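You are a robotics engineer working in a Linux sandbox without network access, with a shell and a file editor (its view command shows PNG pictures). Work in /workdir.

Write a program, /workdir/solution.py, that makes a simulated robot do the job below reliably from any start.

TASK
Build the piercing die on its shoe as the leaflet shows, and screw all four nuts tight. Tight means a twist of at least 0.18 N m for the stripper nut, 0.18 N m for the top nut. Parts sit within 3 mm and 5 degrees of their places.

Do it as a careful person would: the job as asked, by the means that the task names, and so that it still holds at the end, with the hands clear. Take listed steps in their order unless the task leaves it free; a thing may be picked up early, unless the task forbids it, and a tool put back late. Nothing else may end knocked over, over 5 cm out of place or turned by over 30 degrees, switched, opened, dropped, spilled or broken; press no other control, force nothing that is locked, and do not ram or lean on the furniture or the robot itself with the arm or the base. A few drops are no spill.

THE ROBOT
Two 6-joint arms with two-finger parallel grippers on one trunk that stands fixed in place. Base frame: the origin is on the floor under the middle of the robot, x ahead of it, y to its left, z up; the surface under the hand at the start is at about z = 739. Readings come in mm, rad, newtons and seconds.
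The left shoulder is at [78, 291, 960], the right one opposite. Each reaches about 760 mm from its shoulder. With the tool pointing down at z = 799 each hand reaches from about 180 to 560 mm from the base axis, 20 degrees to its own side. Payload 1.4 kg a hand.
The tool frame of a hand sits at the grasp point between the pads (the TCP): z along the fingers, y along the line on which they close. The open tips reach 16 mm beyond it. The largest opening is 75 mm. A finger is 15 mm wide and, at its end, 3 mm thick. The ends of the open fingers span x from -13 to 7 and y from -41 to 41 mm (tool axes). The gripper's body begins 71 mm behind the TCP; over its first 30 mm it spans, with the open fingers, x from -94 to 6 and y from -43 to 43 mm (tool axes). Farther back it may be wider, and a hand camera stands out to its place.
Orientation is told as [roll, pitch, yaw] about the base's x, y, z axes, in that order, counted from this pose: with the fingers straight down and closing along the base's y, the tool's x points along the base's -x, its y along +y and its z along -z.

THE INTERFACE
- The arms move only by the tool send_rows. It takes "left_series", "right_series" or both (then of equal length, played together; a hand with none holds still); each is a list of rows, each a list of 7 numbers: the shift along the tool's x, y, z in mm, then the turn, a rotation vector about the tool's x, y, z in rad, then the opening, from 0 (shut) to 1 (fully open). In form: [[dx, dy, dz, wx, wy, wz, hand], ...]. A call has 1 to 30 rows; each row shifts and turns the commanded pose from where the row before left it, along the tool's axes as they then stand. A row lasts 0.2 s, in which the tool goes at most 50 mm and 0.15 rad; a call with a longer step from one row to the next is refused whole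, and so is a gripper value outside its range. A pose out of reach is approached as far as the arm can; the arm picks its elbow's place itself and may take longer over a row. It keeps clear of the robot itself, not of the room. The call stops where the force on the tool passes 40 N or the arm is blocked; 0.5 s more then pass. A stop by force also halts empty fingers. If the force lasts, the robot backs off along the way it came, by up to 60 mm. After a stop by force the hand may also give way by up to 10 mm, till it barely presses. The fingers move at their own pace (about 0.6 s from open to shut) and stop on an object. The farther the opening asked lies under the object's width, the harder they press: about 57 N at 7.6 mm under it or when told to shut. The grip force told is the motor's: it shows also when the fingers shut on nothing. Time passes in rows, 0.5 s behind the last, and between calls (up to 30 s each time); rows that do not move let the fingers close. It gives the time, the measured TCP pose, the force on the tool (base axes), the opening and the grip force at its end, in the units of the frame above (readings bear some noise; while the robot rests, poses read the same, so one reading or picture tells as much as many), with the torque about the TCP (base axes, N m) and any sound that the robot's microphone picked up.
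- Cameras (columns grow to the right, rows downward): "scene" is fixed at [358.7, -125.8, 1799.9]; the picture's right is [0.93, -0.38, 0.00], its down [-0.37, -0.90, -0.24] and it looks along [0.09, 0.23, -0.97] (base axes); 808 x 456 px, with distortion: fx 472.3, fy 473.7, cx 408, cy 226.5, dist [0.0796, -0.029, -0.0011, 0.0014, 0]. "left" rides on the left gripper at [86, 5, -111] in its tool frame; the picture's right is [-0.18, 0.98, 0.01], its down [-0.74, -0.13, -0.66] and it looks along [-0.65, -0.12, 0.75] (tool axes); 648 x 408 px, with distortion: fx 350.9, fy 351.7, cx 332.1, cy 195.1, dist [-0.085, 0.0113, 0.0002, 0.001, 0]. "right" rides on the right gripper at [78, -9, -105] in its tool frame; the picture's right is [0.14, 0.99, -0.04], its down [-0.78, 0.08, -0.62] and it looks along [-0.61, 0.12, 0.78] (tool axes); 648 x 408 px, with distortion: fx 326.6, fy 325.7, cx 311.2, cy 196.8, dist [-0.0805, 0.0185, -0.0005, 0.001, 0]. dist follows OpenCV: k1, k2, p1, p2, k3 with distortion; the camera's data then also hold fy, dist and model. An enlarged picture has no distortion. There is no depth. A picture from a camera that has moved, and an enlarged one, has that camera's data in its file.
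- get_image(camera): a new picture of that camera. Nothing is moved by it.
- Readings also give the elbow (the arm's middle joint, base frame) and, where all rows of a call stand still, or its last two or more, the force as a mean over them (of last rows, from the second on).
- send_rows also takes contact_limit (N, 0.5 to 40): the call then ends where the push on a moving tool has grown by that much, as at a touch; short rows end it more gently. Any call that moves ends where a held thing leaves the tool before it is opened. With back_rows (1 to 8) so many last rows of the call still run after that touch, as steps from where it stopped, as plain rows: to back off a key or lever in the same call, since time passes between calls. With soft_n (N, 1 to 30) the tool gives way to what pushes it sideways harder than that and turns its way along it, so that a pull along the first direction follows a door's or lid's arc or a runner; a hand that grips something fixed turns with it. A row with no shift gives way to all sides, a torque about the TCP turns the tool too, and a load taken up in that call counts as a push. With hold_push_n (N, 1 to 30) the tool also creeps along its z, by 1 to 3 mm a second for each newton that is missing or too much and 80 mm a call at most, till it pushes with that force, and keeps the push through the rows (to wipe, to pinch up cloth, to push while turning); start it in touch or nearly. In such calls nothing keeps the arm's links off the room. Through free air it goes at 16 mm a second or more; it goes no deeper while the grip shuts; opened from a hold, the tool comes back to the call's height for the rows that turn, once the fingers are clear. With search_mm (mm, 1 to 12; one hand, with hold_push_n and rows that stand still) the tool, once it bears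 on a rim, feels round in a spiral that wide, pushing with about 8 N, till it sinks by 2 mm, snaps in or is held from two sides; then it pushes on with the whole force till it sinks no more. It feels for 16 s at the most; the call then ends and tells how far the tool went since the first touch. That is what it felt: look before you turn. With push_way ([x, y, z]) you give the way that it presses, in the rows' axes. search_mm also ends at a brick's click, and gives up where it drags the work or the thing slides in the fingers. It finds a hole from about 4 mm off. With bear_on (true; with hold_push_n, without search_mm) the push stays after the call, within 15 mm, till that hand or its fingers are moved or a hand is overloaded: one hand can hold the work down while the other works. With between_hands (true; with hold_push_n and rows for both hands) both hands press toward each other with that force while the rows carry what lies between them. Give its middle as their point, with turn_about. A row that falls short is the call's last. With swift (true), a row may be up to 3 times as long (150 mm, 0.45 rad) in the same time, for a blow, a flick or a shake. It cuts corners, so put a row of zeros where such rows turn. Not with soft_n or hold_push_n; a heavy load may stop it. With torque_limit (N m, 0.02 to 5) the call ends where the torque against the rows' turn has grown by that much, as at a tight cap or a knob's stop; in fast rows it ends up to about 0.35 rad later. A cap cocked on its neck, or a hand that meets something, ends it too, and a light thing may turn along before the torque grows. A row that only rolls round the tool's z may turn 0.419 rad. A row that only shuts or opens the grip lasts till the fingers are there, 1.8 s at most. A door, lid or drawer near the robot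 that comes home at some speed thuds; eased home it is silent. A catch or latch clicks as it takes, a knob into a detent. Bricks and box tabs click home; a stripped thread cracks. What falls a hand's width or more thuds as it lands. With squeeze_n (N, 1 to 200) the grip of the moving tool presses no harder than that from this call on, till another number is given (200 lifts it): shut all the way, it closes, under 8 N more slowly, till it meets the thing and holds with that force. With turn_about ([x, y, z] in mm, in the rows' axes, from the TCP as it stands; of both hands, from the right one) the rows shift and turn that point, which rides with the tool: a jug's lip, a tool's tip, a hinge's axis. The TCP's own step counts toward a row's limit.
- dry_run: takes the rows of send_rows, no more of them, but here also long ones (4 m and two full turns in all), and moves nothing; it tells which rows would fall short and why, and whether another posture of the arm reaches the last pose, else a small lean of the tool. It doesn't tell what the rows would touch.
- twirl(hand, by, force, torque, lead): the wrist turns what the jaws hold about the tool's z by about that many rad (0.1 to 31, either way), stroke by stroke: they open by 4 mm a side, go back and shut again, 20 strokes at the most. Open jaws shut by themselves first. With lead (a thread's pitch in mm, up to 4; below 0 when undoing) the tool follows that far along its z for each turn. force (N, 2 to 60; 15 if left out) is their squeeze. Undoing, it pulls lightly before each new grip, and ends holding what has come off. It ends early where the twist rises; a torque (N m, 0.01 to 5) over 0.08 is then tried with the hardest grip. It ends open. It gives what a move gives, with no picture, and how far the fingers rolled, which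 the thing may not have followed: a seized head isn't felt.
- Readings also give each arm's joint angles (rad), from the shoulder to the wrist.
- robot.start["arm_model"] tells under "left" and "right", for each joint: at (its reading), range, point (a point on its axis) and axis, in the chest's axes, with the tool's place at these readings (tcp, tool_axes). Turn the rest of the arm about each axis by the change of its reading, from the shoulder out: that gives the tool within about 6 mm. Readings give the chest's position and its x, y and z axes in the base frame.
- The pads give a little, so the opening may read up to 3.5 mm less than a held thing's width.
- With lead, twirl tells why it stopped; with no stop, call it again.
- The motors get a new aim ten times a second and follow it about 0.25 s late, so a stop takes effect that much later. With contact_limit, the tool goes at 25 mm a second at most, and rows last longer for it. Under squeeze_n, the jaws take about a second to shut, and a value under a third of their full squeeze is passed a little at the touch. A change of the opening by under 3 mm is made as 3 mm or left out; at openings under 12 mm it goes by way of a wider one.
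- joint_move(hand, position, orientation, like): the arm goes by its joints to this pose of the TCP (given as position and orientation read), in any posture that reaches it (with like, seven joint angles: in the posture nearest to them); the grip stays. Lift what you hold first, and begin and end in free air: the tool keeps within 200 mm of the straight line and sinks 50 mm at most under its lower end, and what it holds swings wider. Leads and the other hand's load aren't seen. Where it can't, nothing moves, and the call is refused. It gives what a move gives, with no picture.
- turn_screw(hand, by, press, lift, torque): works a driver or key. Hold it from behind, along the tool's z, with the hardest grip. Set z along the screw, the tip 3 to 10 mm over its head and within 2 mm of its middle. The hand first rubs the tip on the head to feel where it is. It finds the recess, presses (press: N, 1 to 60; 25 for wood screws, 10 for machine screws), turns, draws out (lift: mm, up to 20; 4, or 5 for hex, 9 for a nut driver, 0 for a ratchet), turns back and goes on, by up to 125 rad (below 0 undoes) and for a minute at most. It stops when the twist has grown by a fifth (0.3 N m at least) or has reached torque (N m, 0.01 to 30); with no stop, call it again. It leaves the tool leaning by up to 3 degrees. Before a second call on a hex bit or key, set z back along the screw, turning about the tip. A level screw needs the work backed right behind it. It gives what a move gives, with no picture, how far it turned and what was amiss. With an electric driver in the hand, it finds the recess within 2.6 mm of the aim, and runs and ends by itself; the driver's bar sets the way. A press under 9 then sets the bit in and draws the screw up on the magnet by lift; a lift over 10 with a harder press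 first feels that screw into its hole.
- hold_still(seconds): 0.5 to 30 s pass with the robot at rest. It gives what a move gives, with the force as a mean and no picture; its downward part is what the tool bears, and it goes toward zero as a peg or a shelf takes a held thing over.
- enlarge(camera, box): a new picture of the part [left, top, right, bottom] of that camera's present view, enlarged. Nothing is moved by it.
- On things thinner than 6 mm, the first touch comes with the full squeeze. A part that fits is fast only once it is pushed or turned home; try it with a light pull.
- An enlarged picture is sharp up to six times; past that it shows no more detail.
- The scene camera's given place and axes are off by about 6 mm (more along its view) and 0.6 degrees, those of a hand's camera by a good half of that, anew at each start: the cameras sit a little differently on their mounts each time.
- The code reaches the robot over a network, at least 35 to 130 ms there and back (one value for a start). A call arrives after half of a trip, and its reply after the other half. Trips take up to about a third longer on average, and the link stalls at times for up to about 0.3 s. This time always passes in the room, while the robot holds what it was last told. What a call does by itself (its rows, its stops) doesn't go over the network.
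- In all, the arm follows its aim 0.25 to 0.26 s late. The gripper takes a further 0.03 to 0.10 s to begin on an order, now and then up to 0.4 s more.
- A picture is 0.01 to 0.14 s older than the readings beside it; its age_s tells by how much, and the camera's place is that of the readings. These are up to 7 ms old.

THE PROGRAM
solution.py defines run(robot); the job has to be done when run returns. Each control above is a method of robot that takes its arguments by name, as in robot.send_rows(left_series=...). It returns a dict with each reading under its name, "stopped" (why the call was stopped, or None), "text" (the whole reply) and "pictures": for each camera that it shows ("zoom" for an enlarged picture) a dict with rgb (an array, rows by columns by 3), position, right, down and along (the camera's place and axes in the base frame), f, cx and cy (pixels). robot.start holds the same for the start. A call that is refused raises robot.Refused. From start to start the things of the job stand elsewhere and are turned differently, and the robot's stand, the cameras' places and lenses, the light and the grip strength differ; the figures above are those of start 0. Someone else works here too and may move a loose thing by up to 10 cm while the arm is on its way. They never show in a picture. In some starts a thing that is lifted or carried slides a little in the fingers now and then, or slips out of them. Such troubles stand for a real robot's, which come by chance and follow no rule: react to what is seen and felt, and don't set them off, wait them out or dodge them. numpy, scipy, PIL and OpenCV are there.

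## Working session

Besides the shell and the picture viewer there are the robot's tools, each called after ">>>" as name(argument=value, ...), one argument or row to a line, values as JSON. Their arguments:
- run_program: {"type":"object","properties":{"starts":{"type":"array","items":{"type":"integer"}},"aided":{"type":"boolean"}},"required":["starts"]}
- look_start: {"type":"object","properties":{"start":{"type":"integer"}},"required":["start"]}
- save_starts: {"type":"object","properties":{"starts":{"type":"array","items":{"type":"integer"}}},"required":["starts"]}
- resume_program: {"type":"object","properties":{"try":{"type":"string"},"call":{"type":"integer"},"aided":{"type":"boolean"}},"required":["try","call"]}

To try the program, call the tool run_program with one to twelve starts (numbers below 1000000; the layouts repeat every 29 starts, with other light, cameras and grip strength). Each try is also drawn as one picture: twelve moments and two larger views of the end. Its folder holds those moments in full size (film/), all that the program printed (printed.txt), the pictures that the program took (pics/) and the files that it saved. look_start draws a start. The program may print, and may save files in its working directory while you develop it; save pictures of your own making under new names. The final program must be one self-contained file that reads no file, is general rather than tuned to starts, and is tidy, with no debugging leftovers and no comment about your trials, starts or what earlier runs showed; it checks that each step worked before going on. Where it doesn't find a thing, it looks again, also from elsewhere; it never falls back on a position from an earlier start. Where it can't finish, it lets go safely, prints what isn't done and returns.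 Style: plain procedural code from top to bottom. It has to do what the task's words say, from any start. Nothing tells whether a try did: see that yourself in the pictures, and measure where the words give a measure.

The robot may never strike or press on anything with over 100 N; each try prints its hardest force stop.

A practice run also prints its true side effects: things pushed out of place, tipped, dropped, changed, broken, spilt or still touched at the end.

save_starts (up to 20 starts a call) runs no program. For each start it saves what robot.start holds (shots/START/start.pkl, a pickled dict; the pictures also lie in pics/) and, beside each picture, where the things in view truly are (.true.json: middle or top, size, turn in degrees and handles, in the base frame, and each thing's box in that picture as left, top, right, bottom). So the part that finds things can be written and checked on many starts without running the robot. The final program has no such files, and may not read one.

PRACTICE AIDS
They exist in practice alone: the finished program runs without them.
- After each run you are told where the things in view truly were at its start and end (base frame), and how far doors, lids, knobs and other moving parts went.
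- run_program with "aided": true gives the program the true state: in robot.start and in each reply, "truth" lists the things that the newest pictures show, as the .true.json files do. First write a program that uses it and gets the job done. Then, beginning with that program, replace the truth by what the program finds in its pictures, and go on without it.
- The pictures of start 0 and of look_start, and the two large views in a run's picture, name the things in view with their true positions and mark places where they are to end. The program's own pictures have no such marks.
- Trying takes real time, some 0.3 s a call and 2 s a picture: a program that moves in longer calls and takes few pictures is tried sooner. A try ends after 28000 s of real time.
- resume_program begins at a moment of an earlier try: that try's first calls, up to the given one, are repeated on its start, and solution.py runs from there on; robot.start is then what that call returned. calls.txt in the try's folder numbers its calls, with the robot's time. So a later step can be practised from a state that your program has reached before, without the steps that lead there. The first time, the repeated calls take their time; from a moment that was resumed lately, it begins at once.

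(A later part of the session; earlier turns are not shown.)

```bash
cd /workdir && wc -l src/*.py && cat src/70_handle.py
```

```text
   102 src/10_base.py
   116 src/20_parts.py
   273 src/30_arm.py
   342 src/40_vision.py
   159 src/50_calib.py
   399 src/55_survey.py
   223 src/60_plan.py
   538 src/70_handle.py
   117 src/80_job.py
  2269 total

# --------------------------------------------------------- handling parts

SWINGS = (0, -.12, .12, -.25, .25)      # by how much a part may have swung between the pads


def steer(arm, goal, tolerance=1.5, tries=3):
    """Brings the tool itself, not only its aim, to a goal nearby; gives how far off it stays."""
    for attempt in range(tries):
        miss = difference(arm.pose, goal)
        if length(miss[:3]) < tolerance and length(miss[3:]) < .012 * tolerance or attempt and length(arm.force) > 25:
            break
        glide(arm, stepped(arm.aim, miss * (.7 if attempt else 1)))
    return length(difference(arm.pose, goal)[:3])


def lower(arm, distance, step=4.):
    glide(arm, shifted(arm.aim, -distance * UP), step, rest=2)


def push_of(arm):
    return arm.force[2] - arm.tare


def ease(arm, force):
    """Takes back the push on the work till it is at most that."""
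    for _ in range(4):
        if push_of(arm) > force:
            lower(arm, -max(2, (push_of(arm) - force + 2) / 1.5))


def rise_clear(arm):
    """Draws the fingers straight up till they are over all that stands near them."""
    tip = carry(arm.aim, TIP)
    tops = [top_of(thing) for thing in world.things if length((middle_of(thing) - tip)[:2]) < thing.shape.radius + 40]
    glide(arm, within_reach(arm, shifted(arm.aim, (max(tops + [tip[2]]) + 20 - tip[2]) * UP)))


def let_go(arm, gap=7.):
    arm.held = None
    ease(arm, 5)
    set_grip(arm, arm.width + gap)


def clear_enough(fit, thing):
    """Whether a fit shows the thing; bright rods mirror their surroundings and show less of their outline."""
    return fit.count > 12 and fit.share > (.22 if thing.kind in RACKS else .38)


def best_fit(view, thing, spread, reach, shifts=()):
    """Seeks a thing near its expected pose, also at the given shifts from it, and fits its edges.
    A plate that fits poorly may be off by one of its holes, so it is tried further along, too.
    """
    starts = [search_picture(view, thing, reach, depths=[depth]) for depth in ((1, .97, 1.03) if reach > 10 else (1,))]
    starts += [shifted(thing.pose, shift) for shift in shifts]
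    found = max((fit_thing([view], thing, spread, start=start) for start in starts), key=lambda fit: fit.share)
    if thing.shape.radius > 40 and found.share < .55:
        expected, centre, needed = thing.pose, found.pose, max(found.share + .12, .5)
        for along in np.array([-24, -12, 12, 24]) * world.scale:
            thing.pose = centre @ frame([along, 0, 0])
            other = fit_thing([view], thing, spread, start=search_picture(view, thing, 6))
            if other.share > max(needed, found.share) and other.count > .7 * found.count:
                found = other
        thing.pose = expected
    return found


def locate(arm, thing, reach):
    """Measures a thing that lies free. Its lean is known, though a long thing shows the camera's."""
    view = look_at(arm, thing, box_corners(thing, reach + 2))
    if thing.kind in RACKS and lean_of(thing.pose) > .6:        # it mirrors the bench along its edges
        if match_patch(view, thing, reach, (0, -.2, .2)) < .3:
            raise Missing(thing)
        return
    sway = .015 if thing.shape.radius > 40 else 1e-4
    found = best_fit(view, thing, [reach, reach, 3, sway, sway, .1], reach)
    if not clear_enough(found, thing):
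        raise Missing(thing)
    thing.pose = turned(found.pose, difference(found.pose, thing.pose)[3:] * [1, 1, 0])


def grip_part(grasp):
    """Brings the fingers round a part by sight and shuts them; if that fails, they are drawn up open."""
    arm, thing = grasp.arm, grasp.thing
    park(other_arm(arm))
    over = top_of(thing) - carry(thing.pose @ grasp.frame, TIP)[2]
    arm.grip = grasp.opening
    travel(arm, shifted(thing.pose @ grasp.frame, (over + 30) * UP))
    try:
        for reach, height in ((22, over + 5), (5, 0)):
            locate(arm, thing, reach)
            steer(arm, within_reach(arm, shifted(thing.pose @ grasp.frame, height * UP)), 2.5)
        with suppress(Missing):
            locate(arm, thing, 5)
        if steer(arm, thing.pose @ grasp.frame, 1.4, 8) > 3:
            raise Unfinished('the fingers do not get round the %s' % thing.kind)
        hold = inverse(arm.pose) @ thing.pose
        set_grip(arm, 0, squeeze_n=200)
        if not -5 < arm.opening - grasp.width < 2 or arm.opening < .5 * grasp.width:
            raise Missing(thing)
    except (Missing, Unfinished):
        set_grip(arm, grasp.opening)
        rise_clear(arm)
        raise
    arm.held, arm.hold, arm.width, arm.tare = thing, between_pads(hold, grasp), grasp.width, 0.


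def lift_part(arm):
    glide(arm, shifted(arm.aim, lift_for(arm.held) * UP), 8, rest=2)
    check_hold(arm)


def between_pads(hold, grasp):
    """A part's pose in the tool's frame once the pads have closed on it and lined it up."""
    point = carry(grasp.frame, TIP)
    normal = hold[:3, :3] @ grasp.frame[:3, 1]
    hold = turned(hold, np.cross(normal, [0, 1, 0]), carry(hold, point))
    return shifted(hold, [0, -carry(hold, point)[1], 0])


def eye_of(arm):
    return (arm.pose @ arm.mount)[:3, 3]


def hold_at(arm, pose):
    arm.hold, arm.held.pose = inverse(arm.pose) @ pose, pose


def pads_of(arm):
    return arm.pose @ frame([0, 0, 12])


def check_hold(arm, free=True):
    """Looks at the held part and takes note where it has slid or swung in the fingers; more widely if it hangs free."""
    thing, expected, pads = arm.held, arm.held.pose, pads_of(arm)
    sliding = free and thing.shape.plain and lean_of(expected) < .5     # a long rod can slide far along its axis
    corners = box_corners(thing, 8)
    view = look_at(arm, thing, np.vstack([corners, corners - 25 * sliding * UP]))
    about = level(pads) if sliding else pads
    found = fit_thing([view], thing, [.7, .7, .7 + 3 * sliding, .01, .015, .01], start=search_picture(view, thing, 4 if free else 1.5), about=about)
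    slides = [(slid, 0) for slid in (-7, 7, 14, 21, 28, 35) if sliding]
    for slid, swung in slides + [(0, swung) for swung in SWINGS if thing.shape.dangles or free and found.share < .55]:
        thing.pose = turned(expected @ frame(-slid * UP), swung * pads[:3, 1], pads[:3, 3])
        spread = [.7, .7, 4, .01, .03, .01] if slid else [2, .7, 2, .02, .06, .02]
        other = fit_thing([view], thing, spread, start=search_picture(view, thing, 4 if slid else 9), about=about)
        if other.share > found.share + .06 and other.count > .7 * found.count:
            found = other
    thing.pose = expected
    if clear_enough(found, thing) and edge_shift(view, thing, found.pose) > .4:
        sight = unit(pads[:3, 3] - eye_of(arm))
        doubtful = sight * [1, 1, not sliding]
        slid = carry(found.pose @ inverse(expected), pads[:3, 3]) - pads[:3, 3]
        hold_at(arm, shifted(found.pose, -(.8 if free else 1) * (slid @ doubtful) / (sight @ doubtful) * sight))


def side_view(arm, known, sought):
    """A picture of two things from the other hand, its pose set right by the known one; None if that hand doesn't see it."""
    if other_arm(arm).watching:
        view = look(other_arm(arm), np.vstack([box_corners(known, 12), box_corners(sought, 12)]))
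        view.hands.append((arm.pose, arm.opening))
        found = best_fit(view, known, [15, 15, 15, .02, .02, .02], 20)
        if clear_enough(found, known):
            view.pose = known.pose @ inverse(found.pose) @ view.pose
            return view


def cross_check_hold(arm, base):
    """Measures the held part against the die with the cameras of both hands; tells whether that worked."""
    thing, expected, pads = arm.held, arm.held.pose, pads_of(arm)
    side = side_view(arm, base, thing)
    if not side:
        return False
    views = [look_at(arm, thing, box_corners(thing, 8)), prepared(side, thing.kind, length(middle_of(thing) - side.pose[:3, 3]))]
    fits = []
    for swung in SWINGS:
        thing.pose = turned(expected, swung * pads[:3, 1], pads[:3, 3])
        fits.append(fit_thing(views, thing, [3, 1, 3, .03, .1, .03], (5, 3, 1.5, .8), about=pads))
    found = max(fits, key=lambda fit: (fit.share - .3) * fit.count)
    hold_at(arm, found.pose if clear_enough(found, thing) else expected)
    return clear_enough(found, thing)


def cross_sight_die(arm, base):
    """Measures the die against the held part that hides it, with the other hand's camera."""
    side = side_view(arm, arm.held, base)
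    if side:
        move_die(base, level(base.pose))
        away = unit((middle_of(base) - side.pose[:3, 3]) * [1, 1, 0])
        found = best_fit(side, base, [10, 10, 3, .008, .008, .02], 18, np.outer(np.arange(-12, 13, 4), away))
        if clear_enough(found, base):
            move_die(base, found.pose)


def set_down(arm, goal):
    """Lowers the held part onto the bench till it bears, and lets go."""
    thing = arm.held
    park(other_arm(arm))
    lowest = carry(goal @ inverse(thing.pose), box_corners(thing))[:, 2].min()
    travel(arm, shifted(goal @ inverse(arm.hold), (world.table + 14 - lowest) * UP))
    lower(arm, 3)
    arm.tare = arm.force[2]
    for _ in range(9):
        if push_of(arm) < 5:
            lower(arm, 4)
    check_hold(arm)
    if lean_of(thing.pose) < .2:
        hold_at(arm, level(thing.pose))
    let_go(arm, 18)
    rise_clear(arm)


def sight_die(arm, base, reach=7., sway=.006):
    """Measures the part that the next one goes on, and with it all that is built so far; tells whether it shows."""
    start, fits = standing(base), []
    view = look(arm, box_corners(base, reach + 2))
    for yaw in (0, -.07, .07, -.14, .14, -.21) if reach > 10 else (0,):
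        if not any(fit.share > .55 for fit in fits):
            move_die(base, turned(start, yaw * UP))
            fits.append(best_fit(view, base, [reach, reach, 3, sway, sway, .004 * reach], reach))
    found = max(fits, key=lambda fit: fit.share)
    move_die(base, found.pose if clear_enough(found, base) else start)
    return clear_enough(found, base)


def reach_die(arm, base, goal):
    """Takes the hand to a pose, given as a function, from which it sees the die; seeks the die if it does not."""
    for _ in range(2):
        travel(arm, goal())
        if sight_die(arm, base, 18):
            return
        find_die(base, arm)
    raise Unfinished('the %s does not show from the hand' % base.kind)


def approach(arm, base, entry):
    """Carries the held part over its place, by way of a stop at the side if it hides the die."""
    over = lambda: shifted(level(base.pose) @ entry @ inverse(arm.hold), 18 * UP)
    aside = 60 * (arm.held.shape.radius > 40) * np.sign(over()[:3, 1] @ (SHOULDERS[arm.hand] - over()[:3, 3]))
    park(other_arm(arm))
    reach_die(arm, base, lambda: over() @ frame([0, aside, 0]))
    check_hold(arm)
    if aside:
        glide(arm, stepped(over(), difference(arm.pose, arm.aim)), 10)


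def post_watcher(worker, place):
    arm = other_arm(worker)
    lookout = best_lookout(arm, worker, place)
    if lookout is not None:
        with suppress(Unfinished):
            travel(arm, lookout)
            arm.watching = True


def peck(arm, line, top, bottom, sway):
    """Lifts the part to a height on a line and sets it down along it, taking up the arm's slack from one side."""
    side = sway * np.cross(UP, unit((line[:3, 3] - SHOULDERS[arm.hand]) * [1, 1, 0]))
    lifted = shifted(arm.aim, max(0, line[2, 3] + top - 2 - arm.aim[2, 3]) * UP)
    path = [arm.aim, lifted, shifted(line, top * UP + side), shifted(line, (top - 4) * UP), shifted(line, bottom * UP)]
    play(arm, paced(path, 6, .1), 2)


def hides_die(thing):
    return thing.shape.radius > 60


def miss_of(arm, base, seat, free=False):
    """The move that would take the held part to its seat, by sight. With one camera, some doubt stays along its line of sight."""
    arm.doubt = 0.
    if hides_die(arm.held):
        check_hold(arm, free)
        cross_sight_die(arm, base)
    else:
        if not sight_die(arm, base):
            ease(arm, 6)
            if not sight_die(arm, base, 18, .02):
                raise Unfinished('the %s is out of sight' % base.kind)
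        if not cross_check_hold(arm, base):
            check_hold(arm, free)
            arm.doubt = 4.
    return difference(arm.held.pose, base.pose @ seat)


def on_axis(arm, miss):
    """A miss, with the doubt along the line of sight used to bring the part as near to its axis as may be."""
    sight = unit(arm.held.pose[:3, 3] - eye_of(arm))
    return miss[:3] - np.clip(miss[:2] @ sight[:2] / (sight[:2] @ sight[:2] + .01), -arm.doubt, arm.doubt) * sight


def bear_down(arm, force, floor):
    """Lowers the hand till it pushes with a force; down to the floor, a height of the tool, the way should be free."""
    for _ in range(14):
        if push_of(arm) > force or arm.force[2] > 32 or arm.pose[2, 3] < floor - 12:
            break
        way = max(arm.pose[2, 3] - floor + 2, (force + 2 - push_of(arm)) / 1.8)
        lower(arm, np.clip(way, 2, 3 + (32 - max(push_of(arm), arm.force[2])) / 4))


def push_home(arm, base, seat, step):
    """Slides the held part down to its seat, no harder than it takes; gives what it still misses."""
    for force in sorted({min(step.push, limit) for limit in (10, 18, 28)}):
        if push_of(arm) < force - 3 or force == step.push:
            bear_down(arm, force, (base.pose @ seat @ inverse(arm.hold))[2, 3])
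            ease(arm, 22)
            miss = miss_of(arm, base, seat)
            if -on_axis(arm, miss)[2] < step.slack:
                break
    return miss


def press_on_top(arm, thing, goal, force):
    """Presses a part that was just let go home with the finger tips, following it down to its goal if it has slid there."""
    lower(arm, carry(arm.aim, TIP)[2] - top_of(thing) - 12, 8)
    set_grip(arm, arm.width / 2)
    arm.tare = arm.force[2]
    bear_down(arm, force, arm.pose[2, 3] - 12 + (goal - thing.pose)[2, 3])
    ease(arm, 12)
    if arm.opening > arm.width / 2 + 2:
        let_go(arm)


def work_in(arm, base, seat, entry, step):
    """Sets the held part on its place again and again, corrected by sight and ever more widely, and slides it down
    wherever it sinks in. A nut is only set on the middle of its stud. Tells whether it worked.
    """
    thing, nut, dangles = arm.held, step.kind.endswith('nut'), arm.held.shape.dangles
    touch = 3 if dangles else min(step.push, 10)
    line = stepped(base.pose @ seat @ inverse(arm.hold), difference(arm.pose, arm.aim))
    miss = difference(thing.pose, base.pose @ seat)
    if -miss[2] > entry + 4:
        peck(arm, line, entry + 16, entry + 7, 3)
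        arm.tare = arm.force[2]
        miss = miss_of(arm, base, seat, True)
        line = shifted(line, (miss[2] + entry + 7) * UP)
    ledge = -miss[2] if -miss[2] < entry - 6 else entry
    depth, stalls = max(touch / 2, 3), 0
    for attempt in range(20):
        inside = ledge < entry
        gain = max(.4, 1 / (1 + attempt / 2), 1 - 2.5 / (length(miss[:2]) + .1))
        turn = gain * miss[3:] * [.5, .5, 0 if thing.shape.circular else 1]
        shift = gain * miss[:3] * [1, 1, 0] / max(1, inside * length(miss[:2]) / 2)
        line = shifted(turned(line, turn, carry(line, arm.hold[:3, 3])), shift)
        way = np.array([np.cos(2.4 * attempt), np.sin(2.4 * attempt), 0])
        scatter = (not inside and not nut) * .6 * np.sqrt(max(attempt - 2, 0)) * way
        rocked = turned(line, inside * .012 * (attempt % 3) * way, carry(line, arm.hold[:3, 3]) + (entry - ledge) * UP)
        hold = arm.hold
        peck(arm, shifted(rocked, scatter), ledge + (5 if inside else 8), ledge - depth, 0 if inside else 3)
        depth = min(depth + np.clip((touch - push_of(arm)) / 3, -2, 2), touch + 3)
        if push_of(arm) < touch - 3.5 and not dangles:
            lower(arm, 3)
        miss = miss_of(arm, base, seat)
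        aside, height = length(on_axis(arm, miss)[:2]), -on_axis(arm, miss)[2]
        sunk = entry - max(height, -miss[2])
        if aside > 6 or lean_of(thing.pose) > .45:
            break
        if nut and length(miss[:2]) < 1.2 and push_of(arm) > 3 and abs(miss[2] + entry) < 2.5:
            return True
        if not nut and (sunk > 4 or aside < 2 and (inside or sunk > 1.7)):
            miss = push_home(arm, base, seat, step)
            height = -on_axis(arm, miss)[2]
            if height < step.slack + min(.25 * stalls, 1.5):
                return True
            ledge, stalls = height if height < entry - 6 else entry, stalls + 1
        if dangles:
            line = line @ hold @ inverse(arm.hold)
            miss[3:] = difference(arm.pose @ hold, base.pose @ seat)[3:]
        sight = thing.pose[:3, 3] - eye_of(arm)
        slide = miss[:3] - on_axis(arm, miss) if ledge < entry else (push_of(arm) > 2.5) * (miss[2] + entry - .3) * sight / sight[2]
        slide *= min(1, arm.doubt / (length(slide) + 1e-6))
        hold_at(arm, shifted(thing.pose, .5 * slide))
        miss[:3] += scatter - .75 * slide
    return False


def insert(arm, base, seat, entry, step):
    """Takes the held part over its place and works it in, afresh from above if that goes wrong.
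    Where one camera is not enough, the other hand looks on from the side.
    """
    thing = arm.held
    for attempt in range(6 if thing.kind in RACKS else 3):
        if attempt or length(difference(thing.pose, base.pose @ seat)[:2]) > 4:
            lift_part(arm)
            approach(arm, base, seat @ frame(entry * UP))
        if attempt == 1 or step.watched:
            post_watcher(arm, (middle_of(base) + middle_of(thing)) / 2)
        with suppress(Unfinished):
            if work_in(arm, base, seat, entry, step):
                return
    raise Unfinished('the %s does not go onto its place' % thing.kind)


def height_on_axis(arm, thing, base, seat, highest):
    """Looks at the die and for a free part on the axis of its seat; gives how high over the seat it is."""
    for reach in (7, 18):
        if sight_die(arm, base, reach):
            thing.pose = base.pose @ seat
            corners = box_corners(thing, 8)
            view = look_at(arm, thing, np.vstack([corners, corners + highest * UP]))
            fits = [fit_thing([view], thing, [.1, .1, 30, .01, .01, .1], (2, 1.2, .8), shifted(thing.pose, rise * UP))
                    for rise in np.arange(0, highest + 1, 3)]
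            found = max(fits, key=lambda fit: (fit.share - .2) * fit.count)
            offset = (inverse(thing.pose) @ found.pose)[:3, 3]
            if clear_enough(found, thing) and length(offset[:2]) < 2.5:
                thing.pose = found.pose
                return offset[2]
    raise Missing(thing)


def look_closely(arm, base, place, height):
    """Looks at a place on the die from another side than the hand has been on, and measures the die; gives the hand."""
    arm = view_over(place, height, .3, arm, .9 if arm else 0)
    if not sight_die(arm, base, 14):
        find_die(base, arm)
    return arm


def inspect(arm, thing, base, seat, entry):
    """Makes sure that a part that was let go is home. The higher its top, the less exactly that shows."""
    top = carry(base.pose @ seat, thing.shape.top * world.scale * UP)
    place = (top + carry(base.pose, [.4 * seat[0, 3], 0, solids_of(base)[0, 6]])) / 2
    limit = 2.3 + ((top[2] - base.pose[2, 3]) / 70) ** 2 + thing.shape.pitch
    look_closely(arm, base, place, 55 + top[2] - place[2])
    with suppress(Missing):
        if height_on_axis(arm, thing, base, seat, 9) < limit:
            return
    if height_on_axis(arm, thing, base, seat, entry + 3) > limit:
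        raise Unfinished('the %s does not go home' % thing.kind)


# -------------------------------------------------------------------- nuts

PITCH = 1.
TIGHT = .18
HOVER = 15.     # by how much the fingers rise to get over a nut
# A stroke: how far it turns in all and in one row, the fingers' squeeze, and the twist at which it stops.
Stroke = namedtuple('Stroke', 'sweep pace squeeze twist')
TIGHTENING = Stroke(.55, .08, 200, .9)


def swing(arm, nut, angle, pace, sink=0., **limits):
    """Turns the hand about a nut's axis."""
    axis = nut.pose[:3, 3] + (arm.aim - arm.pose)[:3, 3]
    parts = gentle(3 + int(abs(angle) / pace))
    return play(arm, [shifted(turned(arm.aim, part * angle * UP, axis), -part * sink * UP) for part in parts], 1, swift=True, **limits)


def nut_on_stud(kind, base, seat):
    """The nut that a close look shows on a stud already, or None."""
    for nut in loose(kind):
        if lies_on_die(nut):
            locate(look_closely(None, base, middle_of(nut), 70), nut, 22)
            if any(length(difference(nut.pose, other.pose)[:2]) < 9 for other in fitted(kind)):
                raise Missing(nut)
            if length(difference(nut.pose, base.pose @ seat)[:2]) < 9:
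                return nut


def holds_fast(arm, base, seat, entry):
    """Tells whether the held nut stays on its stud under a light pull, and under a second one if the first leaves doubt."""
    eased = shifted(arm.aim, max(0, push_of(arm)) / 1.5 * UP)
    for pull in (3, 6.5):
        glide(arm, shifted(eased, pull * UP), 4, rest=2)
        miss = np.zeros(3)      # unseen, the nut counts as fast, since the die might come up with it
        with suppress(Unfinished):
            miss = on_axis(arm, miss_of(arm, base, seat))
        if -miss[2] > entry + 3 or length(miss[:2]) > 4:
            return False
        if -miss[2] < entry and length(miss[:2]) < 1:
            break
    glide(arm, eased, 4, rest=2)
    return True


def start_nut(arm, base, seat, entry, step):
    """Sets the held nut on its stud and turns it till it has taken the thread."""
    nut = arm.held
    for _ in range(6):
        insert(arm, base, seat, entry, step)
        park(other_arm(arm))
        poses = np.array([turned(arm.pose, -angle * UP, nut.pose[:3, 3]) for angle in np.arange(.2, 1.75, .1)])
        room = .1 * np.cumprod(pose_costs(arm, poses, arm.width, 0, obstacles(nut)) < 20).sum()
        swing(arm, nut, -max(room, .8), .12)
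        if holds_fast(arm, base, seat, entry):
            return
    raise Unfinished('the %s does not take its thread' % nut.kind)


def turn_nut(arm, nut, stroke):
    """Grips a nut, turns it clockwise and lets go. Gives the twist at the end of a whole stroke, and whether it was stopped."""
    twist, stopped = 0., False
    set_grip(arm, 0, 1, squeeze_n=stroke.squeeze)
    if abs(arm.opening - arm.width + 1) < 4:
        reply = swing(arm, nut, -stroke.sweep, stroke.pace, PITCH * stroke.sweep / (2 * np.pi), torque_limit=stroke.twist)
        stopped = bool(reply['stopped'])
        if not stopped and length(arm.force) < 20:
            twist = arm.torque[2]
    set_grip(arm, arm.width + 10, 1)
    return twist, stopped


def screw_down(nut, base, seat, entry):
    """Runs a started nut down to its seat with a light grip and tightens it with a hard one; gives the hand that did it.
    The twist counts as far as it exceeds that of the free strokes, which is the joints' friction.
    """
    nut.pose = shifted(base.pose @ seat, (entry - 1) * UP)
    plan = best_strokes(nut)
    if plan.sweep < .6:
        raise Unfinished('there is no room to turn the %s' % nut.kind)
    arm, height, idle, firm = plan.arm, entry - 1, [.05], 0
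    stroke = running = Stroke(plan.sweep, .2, 35, .11)
    start = lambda rise: upright(carry(base.pose @ seat, (height + rise) * UP), (stroke.sweep - plan.sweep) / 2) @ plan.frame
    park(other_arm(arm))
    arm.width = nut.shape.grips[0][3] * world.scale
    reach_die(arm, base, lambda: start(25))
    set_grip(arm, arm.width + 10)
    steer(arm, start(HOVER), 2)
    try:
        for count in range(int(60 / running.sweep) + 16):
            seen = height_on_axis(arm, nut, base, seat, entry + 2)
            height = np.clip(height + (.3 if count else .8) * (seen - height), 0, entry)
            steer(arm, start(HOVER), 4)
            if steer(arm, start(0), 2.2) > 5 or arm.force[2] > 13:
                raise Unfinished('the fingers do not get round the %s' % nut.kind)
            twist, stopped = turn_nut(arm, nut, stroke)
            if 0 < twist < .1:
                idle.append(twist)
            twist -= np.median(idle)
            if stroke is TIGHTENING and seen < 3 and twist > TIGHT + .02:
                firm += 1
                if firm == 3 or twist > TIGHT + .1:
                    return arm
            height = max(0, height - PITCH * stroke.sweep / (2 * np.pi))
            stroke = TIGHTENING if stopped or twist > .1 or seen < 1 and stroke is running else running
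            lower(arm, -HOVER, 8)
            swing(arm, nut, (yaw_of(plan.frame) - yaw_of(arm.pose) + .5) % (2 * np.pi) - .5 + (stroke.sweep - plan.sweep) / 2, .25)
    finally:
        rise_clear(arm)
    raise Unfinished('the %s does not come tight' % nut.kind)
```

```bash
cd /workdir && cat src/80_job.py
```

```text
# ----------------------------------------------------------------- the job

def shift_part(grasp):
    grip_part(grasp)
    lift_part(grasp.arm)
    set_down(grasp.arm, grasp.goal)


def choose_grasp(kind, goal, rise):
    """The best grasp on a loose part of a kind; one that has fallen over is first stood up, one that lies awkwardly brought nearer."""
    for thing in loose(kind):
        if lean_of(thing.pose) > .6:
            tumble = best_righting(thing, goal, rise)
            if not tumble:
                world.things = obstacles(thing)
                raise Unfinished('a fallen %s cannot be stood up' % kind)
            if tumble.final:
                return tumble
            shift_part(tumble)
            raise Missing(thing)
    for _ in range(3):
        things = list(filter(lies_on_die, loose(kind))) or loose(kind)
        grasps = [grasp for grasp in (best_grasp(thing, goal, rise) for thing in things) if grasp]
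        best = min(grasps, key=lambda grasp: grasp.cost, default=None)
        if best and best.cost < 9 + world.variety:
            break
        relays = [grasp for grasp in (best_relay(thing, goal, rise) for thing in things) if grasp]
        relay = min(relays, key=lambda grasp: grasp.cost, default=None)
        if not relay or best and best.cost < relay.cost + (10 if kind in RACKS else 3):
            break
        shift_part(relay)
        best = None
    if not best:
        raise Unfinished('no %s can be reached' % kind)
    return best


def place_part(step, base, home, entry):
    """Takes a part to its place on the die and lets go; gives the hand, the part and its seat."""
    grasp = choose_grasp(step.kind, shifted(level(base.pose) @ home, step.short * UP), entry - step.short + 14)
    arm, thing, goal = grasp.arm, grasp.thing, inverse(level(base.pose)) @ grasp.goal
    grip_part(grasp)
    try:
        (start_nut if step.kind.endswith('nut') else insert)(arm, base, goal, entry - step.short, step)
        let_go(arm)
        if step.short:
            press_on_top(arm, thing, base.pose @ goal, step.push)
    except Missing:
        if length(difference(thing.pose, base.pose @ goal)[:2]) > 10:
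            raise
        let_go(arm)
    rise_clear(arm)
    return arm, thing, shifted(goal, -step.short * UP)


def fit_part(step, place):
    """Puts a part in its place, screws it tight if it is a nut, and checks that it is home."""
    base, nut = fitted(step.base)[0], step.kind.endswith('nut')
    home = frame(np.array([place, 0, step.home]) * world.scale)
    entry = (step.entry - step.home) * world.scale
    started = nut and nut_on_stud(step.kind, base, home)
    arm, thing, seat = (None, started, home) if started else place_part(step, base, home, entry)
    if nut:
        arm = screw_down(thing, base, seat, entry)
    inspect(arm, thing, base, seat, entry)
    thing.seat = base.seat @ seat


def empty_hands():
    for arm in arms.values():
        if arm.held:
            set_down(arm, best_spot(arm))


def build(step, place):
    """Fits a part, seeking it when it is lost and trying in other ways when that fails."""
    lost, failures, trouble = None, 0, Unfinished('the %s keeps getting lost' % step.kind)
    for _ in range(24):
        world.variety = min(2. * failures, 4.)
        try:
            empty_hands()
            if lost and lies_on_die(lost):
                find_die(fitted(step.base)[0])
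            if lacking(step.kind) and (lost or not loose(step.kind)):
                seek(step.kind, lost)
            lost = None
            return fit_part(step._replace(push=28) if failures >= 2 and step.slack else step, place)
        except Missing as missing:
            lost = missing.args[0]
            world.things = obstacles(lost)
            failures += .2
        except (Unfinished, cv2.error, np.linalg.LinAlgError) as failure:
            trouble, failures = Unfinished(failure), failures + 1
            if failures > 5:
                break
    raise trouble


def run(robot):
    start_up(robot)
    try:
        get_bearings()
        survey()
        for step in STEPS:
            base = fitted(step.base)[0]
            for place in sorted(step.places, key=lambda x: -carry(base.pose, [x, 0, 0])[0]):
                build(step, place)
        print('The die is built and its four nuts are tight.')
    except (Unfinished, robot.Refused) as trouble:
        left = ['%d x %s' % (len(step.places) - len(fitted(step.kind)), step.kind) for step in STEPS if len(fitted(step.kind)) < len(step.places)]
        print('Stopped because %s. Not fitted: %s.' % (trouble, ', '.join(left)))
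    with suppress(Unfinished, Missing, robot.Refused):
        empty_hands()
    for arm in arms.values():
        with suppress(Unfinished, Missing, robot.Refused):
            park(arm)
```

```bash
cd /workdir && cat src/10_base.py src/20_parts.py
```

```text
"""Builds the piercing die on its shoe and screws its four nuts tight.

Lengths are in mm and angles in rad. A pose is a 4 x 4 matrix; the pose of a
part has its origin in the middle of the part's foot, with z up.
"""
from collections import namedtuple
from contextlib import suppress
from types import SimpleNamespace as Record

import cv2
import numpy as np

HANDS = ('left', 'right')
UP = np.array([0., 0., 1.])

world = Record()
arms = {}


class Unfinished(Exception):
    """A step that could not be done."""


class Missing(Exception):
    """A thing, given as the argument, is not where it should be."""


# ---------------------------------------------------------------- geometry

def rotation(vector):
    return cv2.Rodrigues(np.asarray(vector, float))[0]


def rotation_vector(pose):
    return cv2.Rodrigues(np.ascontiguousarray(pose[:3, :3]))[0].ravel()


def frame(place=(0, 0, 0), axes=np.eye(3)):
    pose = np.eye(4)
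    pose[:3, :3], pose[:3, 3] = axes, place
    return pose


def upright(place, yaw=0.):
    return frame(place, rotation(yaw * UP))


def inverse(pose):
    return np.linalg.inv(pose)


def carry(pose, points):
    return np.asarray(points, float) @ pose[:3, :3].T + pose[:3, 3]


def shifted(pose, shift):
    return frame(shift) @ pose


def turned(pose, vector, about=None):
    """The pose turned by a rotation vector about a point (its own origin if none is given)."""
    about = pose[:3, 3] if about is None else np.asarray(about, float)
    return frame(about, rotation(vector)) @ frame(-about) @ pose


def difference(start, end):
    """Shift and rotation vector from one pose to another, in the base's axes."""
    return np.r_[end[:3, 3] - start[:3, 3], rotation_vector(end[:3, :3] @ start[:3, :3].T)]


def stepped(pose, step):
    return shifted(turned(pose, step[3:]), step[:3])


def yaw_of(pose):
    return np.arctan2(-pose[0, 1], pose[1, 1])


def level(pose):
    return upright(pose[:3, 3], yaw_of(pose))


def lean_of(pose):
    return np.arccos(np.clip(pose[2, 2], -1, 1))


def wrapped(angle, period=2 * np.pi):
    return (angle + period / 2) % period - period / 2


def length(vectors):
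    return np.linalg.norm(vectors, axis=-1)


def unit(vectors):
    return vectors / (length(vectors)[..., None] + 1e-12)


def tool_axes(yaw, tilt):
    """Fingers down, camera behind them as seen along yaw, then tilted to point forward."""
    return rotation(yaw * UP) @ rotation([0, np.pi - tilt, 0])


# ------------------------------------------------------------------- parts
# Shapes at nominal size; the true size is measured as one factor, world.scale.
# A solid is an upright prism with rounded corners:
# (x, y, half length, half width, corner radius, foot, top, chamfer at the top).
# A hole is (x, y, diameter, height of its rim).
# A grip is (x, y, height of the finger tips, width, closing direction or None for any).
# A handle is a grip that serves only to bring a part nearer.
# A waist is (height, width) of the place where a part is taken if it has fallen over.
# A plain shape shows no edges but its outline. A shape with a pitch is wound like a spring.
# A shape that dangles is held by so little that it swings between the pads at a light touch.

def rod(x, y, diameter, foot, top, chamfer=0.):
    return (x, y, diameter / 2, diameter / 2, diameter / 2, foot, top, chamfer)


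def slab(long, wide, radius, foot, top):
    return (0, 0, long / 2, wide / 2, radius, foot, top, 0.)


def hole_pair(x, diameter, height):
    return [(x, 0, diameter, height), (-x, 0, diameter, height)]


def shape(material, solids, holes=(), grips=(), handles=(), waist=None, plain=False, pitch=0., dangles=False):
    return Record(material=material, solids=np.array(solids, float), holes=list(holes), grips=list(grips), handles=list(handles),
                  waist=waist, plain=plain, pitch=pitch, dangles=dangles,
                  circular=all(s[0] == s[1] == 0 and s[2] == s[3] == s[4] for s in solids),
                  top=max(s[6] for s in solids), radius=max(np.hypot(s[2] - s[4], s[3] - s[4]) + s[4] for s in solids))


ACROSS, ALONG = 0., np.pi / 2
SHAPES = {
    'shoe': shape('steel', [slab(172, 66, 8, 0, 22)] + [rod(x, 0, 5.9, 22, 48.3, 1.1) for x in (36, -36)]
                  + [rod(x, y, 5, 22, 29, 1.1) for x in (36, -36) for y in (15, -15)],
                  hole_pair(66, 14.6, 22) + hole_pair(12, 20.6, 22)),
    'die button': shape('brass', [rod(0, 0, 19.8, 0, 16)], [(0, 0, 8.6, 16)], [(0, 0, 10, 19.8, None)], waist=(9, 19.8)),
    'strip guide': shape('steel', [slab(16, 44, 1.5, 0, 11)], [(0, 0, 6.8, 11), (0, 15, 5.8, 11), (0, -15, 5.8, 11)],
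                         [(0, 0, 3.5, 44, ACROSS), (0, 0, 3.5, 16, ALONG)], waist=(6, 44)),
    'stripper plate': shape('copper', [slab(88, 44, 3, 0, 8)], hole_pair(36, 6.8, 8) + hole_pair(12, 8.6, 8),
                            [(0, 0, -2, 44, ACROSS), (0, 0, 3, 44, ACROSS)]),
    'stripper nut': shape('brass', [rod(0, 0, 23.4, 4, 14), rod(0, 0, 16, 0, 4)], [(0, 0, 6.8, 14)],
                          [(0, 0, 4.5, 23.6, None)], waist=(9, 23.6)),
    'guide pillar': shape('polished', [rod(0, 0, 13.8, 0, 92.2, .8)], [], [(0, 0, 48, 13.8, None)], waist=(62, 13.8), plain=True),
    'die spring': shape('red', [rod(0, 0, 23.8, 0, 50)], [], [(0, 0, 28, 24.6, None)], waist=(36, 24.6), plain=True, pitch=4.4),
    'punch plate': shape('steel', [slab(172, 50, 8, 0, 16)] + [rod(x, 0, 5.9, 16, 34, 1.1) for x in (36, -36)],
                         hole_pair(66, 14.6, 16) + hole_pair(12, 8.6, 16), [(0, 0, 3.5, 50, ACROSS)],
                         [(x, 0, 19.5, 5.9, None) for x in (36, -36)]),
    'headed punch': shape('polished', [rod(0, 0, 12.8, 54, 59), rod(0, 0, 7.8, 0, 54)], [], [(0, 0, 52.5, 12.8, None)],
                          waist=(56, 12.8), dangles=True),
    'backing plate': shape('blue', [slab(96, 38, 4, 0, 10.5), rod(0, 0, 18, 10.5, 20, 1)], hole_pair(36, 6.8, 10.5),
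                           [(0, 0, 3.5, 38, ACROSS), (0, 0, 13.5, 18, None)]),
    'top nut': shape('steel', [rod(0, 0, 25.4, 4, 14), rod(0, 0, 16, 0, 4)], [(0, 0, 6.8, 14)],
                     [(0, 0, 4.5, 25.6, None)], waist=(9, 25.6)),
    'pillar rack': shape('wood', [slab(103, 49.5, 2, 0, 28)] + [rod(x, 0, 13.8, 28, 100, 1.5) for x in (27, -27)]),
    'punch rack': shape('wood', [slab(95, 49.5, 2, 0, 28)] + [rod(x, 0, 7.8, 28, 62) for x in (25, -25)]
                        + [rod(x, 0, 12.8, 62, 67) for x in (25, -25)]),
    'rack': shape('wood', [slab(104, 50, 2, 0, 28.5)]),
    'stand': shape('steel', [slab(100, 56, 3, 0, 10)]),
}
RACKS = {'guide pillar': 'pillar rack', 'headed punch': 'punch rack'}
# Heights over the bench at which parts wait in their racks or on their stand.
PERCHES = {'guide pillar': 8, 'headed punch': 8, 'stripper plate': 16}
# Least and greatest shares of red over green and of green over blue.
TINTS = {'steel': ((-.08, -.075), (.07, .08)), 'polished': ((-.1, -.06), (.12, .15)), 'brass': ((-.06, .075), (.2, .4)),
         'copper': ((.035, .01), (.25, .23)), 'red': ((.09, -.1), (.6, .14)), 'blue': ((-.15, -.2), (.03, .035)),
         'wood': ((-.03, 0), (.13, .16))}

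# The leaflet's steps: the part, its places along the base part, the heights over the base part's foot at which it first
# touches and at which it is home, how far short of home the fingers have to let go, from how much higher it goes home
# all the same, the push that takes it there, and whether the other hand has to look on.
Step = namedtuple('Step', 'kind places base entry home short slack push watched')
STEPS = [Step('die button', (12, -12), 'shoe', 22, 14, 2.5, 1.7, 28, False),
         Step('strip guide', (36, -36), 'shoe', 48.3, 22, 0, 1.7, 10, False),
         Step('stripper plate', (0,), 'shoe', 48.3, 33, 0, 1.7, 10, False),
         Step('stripper nut', (36, -36), 'shoe', 48.3, 41, 0, 0, 6, True),
         Step('guide pillar', (66, -66), 'shoe', 22, 4, 0, 11.5, 10, True),
         Step('die spring', (66, -66), 'shoe', 96, 22, 0, 8, 8, False),
         Step('punch plate', (0,), 'shoe', 96, 72, 0, 3, 10, True),
         Step('headed punch', (12, -12), 'punch plate', 16, -37, 2.5, 33, 8, True),
         Step('backing plate', (0,), 'punch plate', 34, 16, 0, 1.7, 10, False),
         Step('top nut', (36, -36), 'punch plate', 34, 26.5, 0, 0, 6, True)]


def new_thing(kind, pose):
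    return Record(kind=kind, shape=SHAPES[kind], pose=pose, seat=None)


def solids_of(thing):
    return thing.shape.solids * world.scale


def middle_of(thing):
    return carry(thing.pose, thing.shape.top * world.scale / 2 * UP)


def box_corners(thing, margin=0.):
    long, wide = solids_of(thing)[:, 2:4].max(0)
    corners = carry(thing.pose, [(x, y, z) for x in (long, -long) for y in (wide, -wide) for z in (0, thing.shape.top * world.scale)])
    return corners + 1.4 * margin * unit((corners - middle_of(thing)) * [1, 1, 0])


def top_of(thing):
    return box_corners(thing)[:, 2].max()


def fitted(kind=None):
    return [thing for thing in world.things if thing.seat is not None and kind in (None, thing.kind)]


def loose(kind):
    return [thing for thing in world.things if thing.kind == kind and thing.seat is None]


def obstacles(*but):
    return [thing for thing in world.things if not any(thing is other for other in but)]
```

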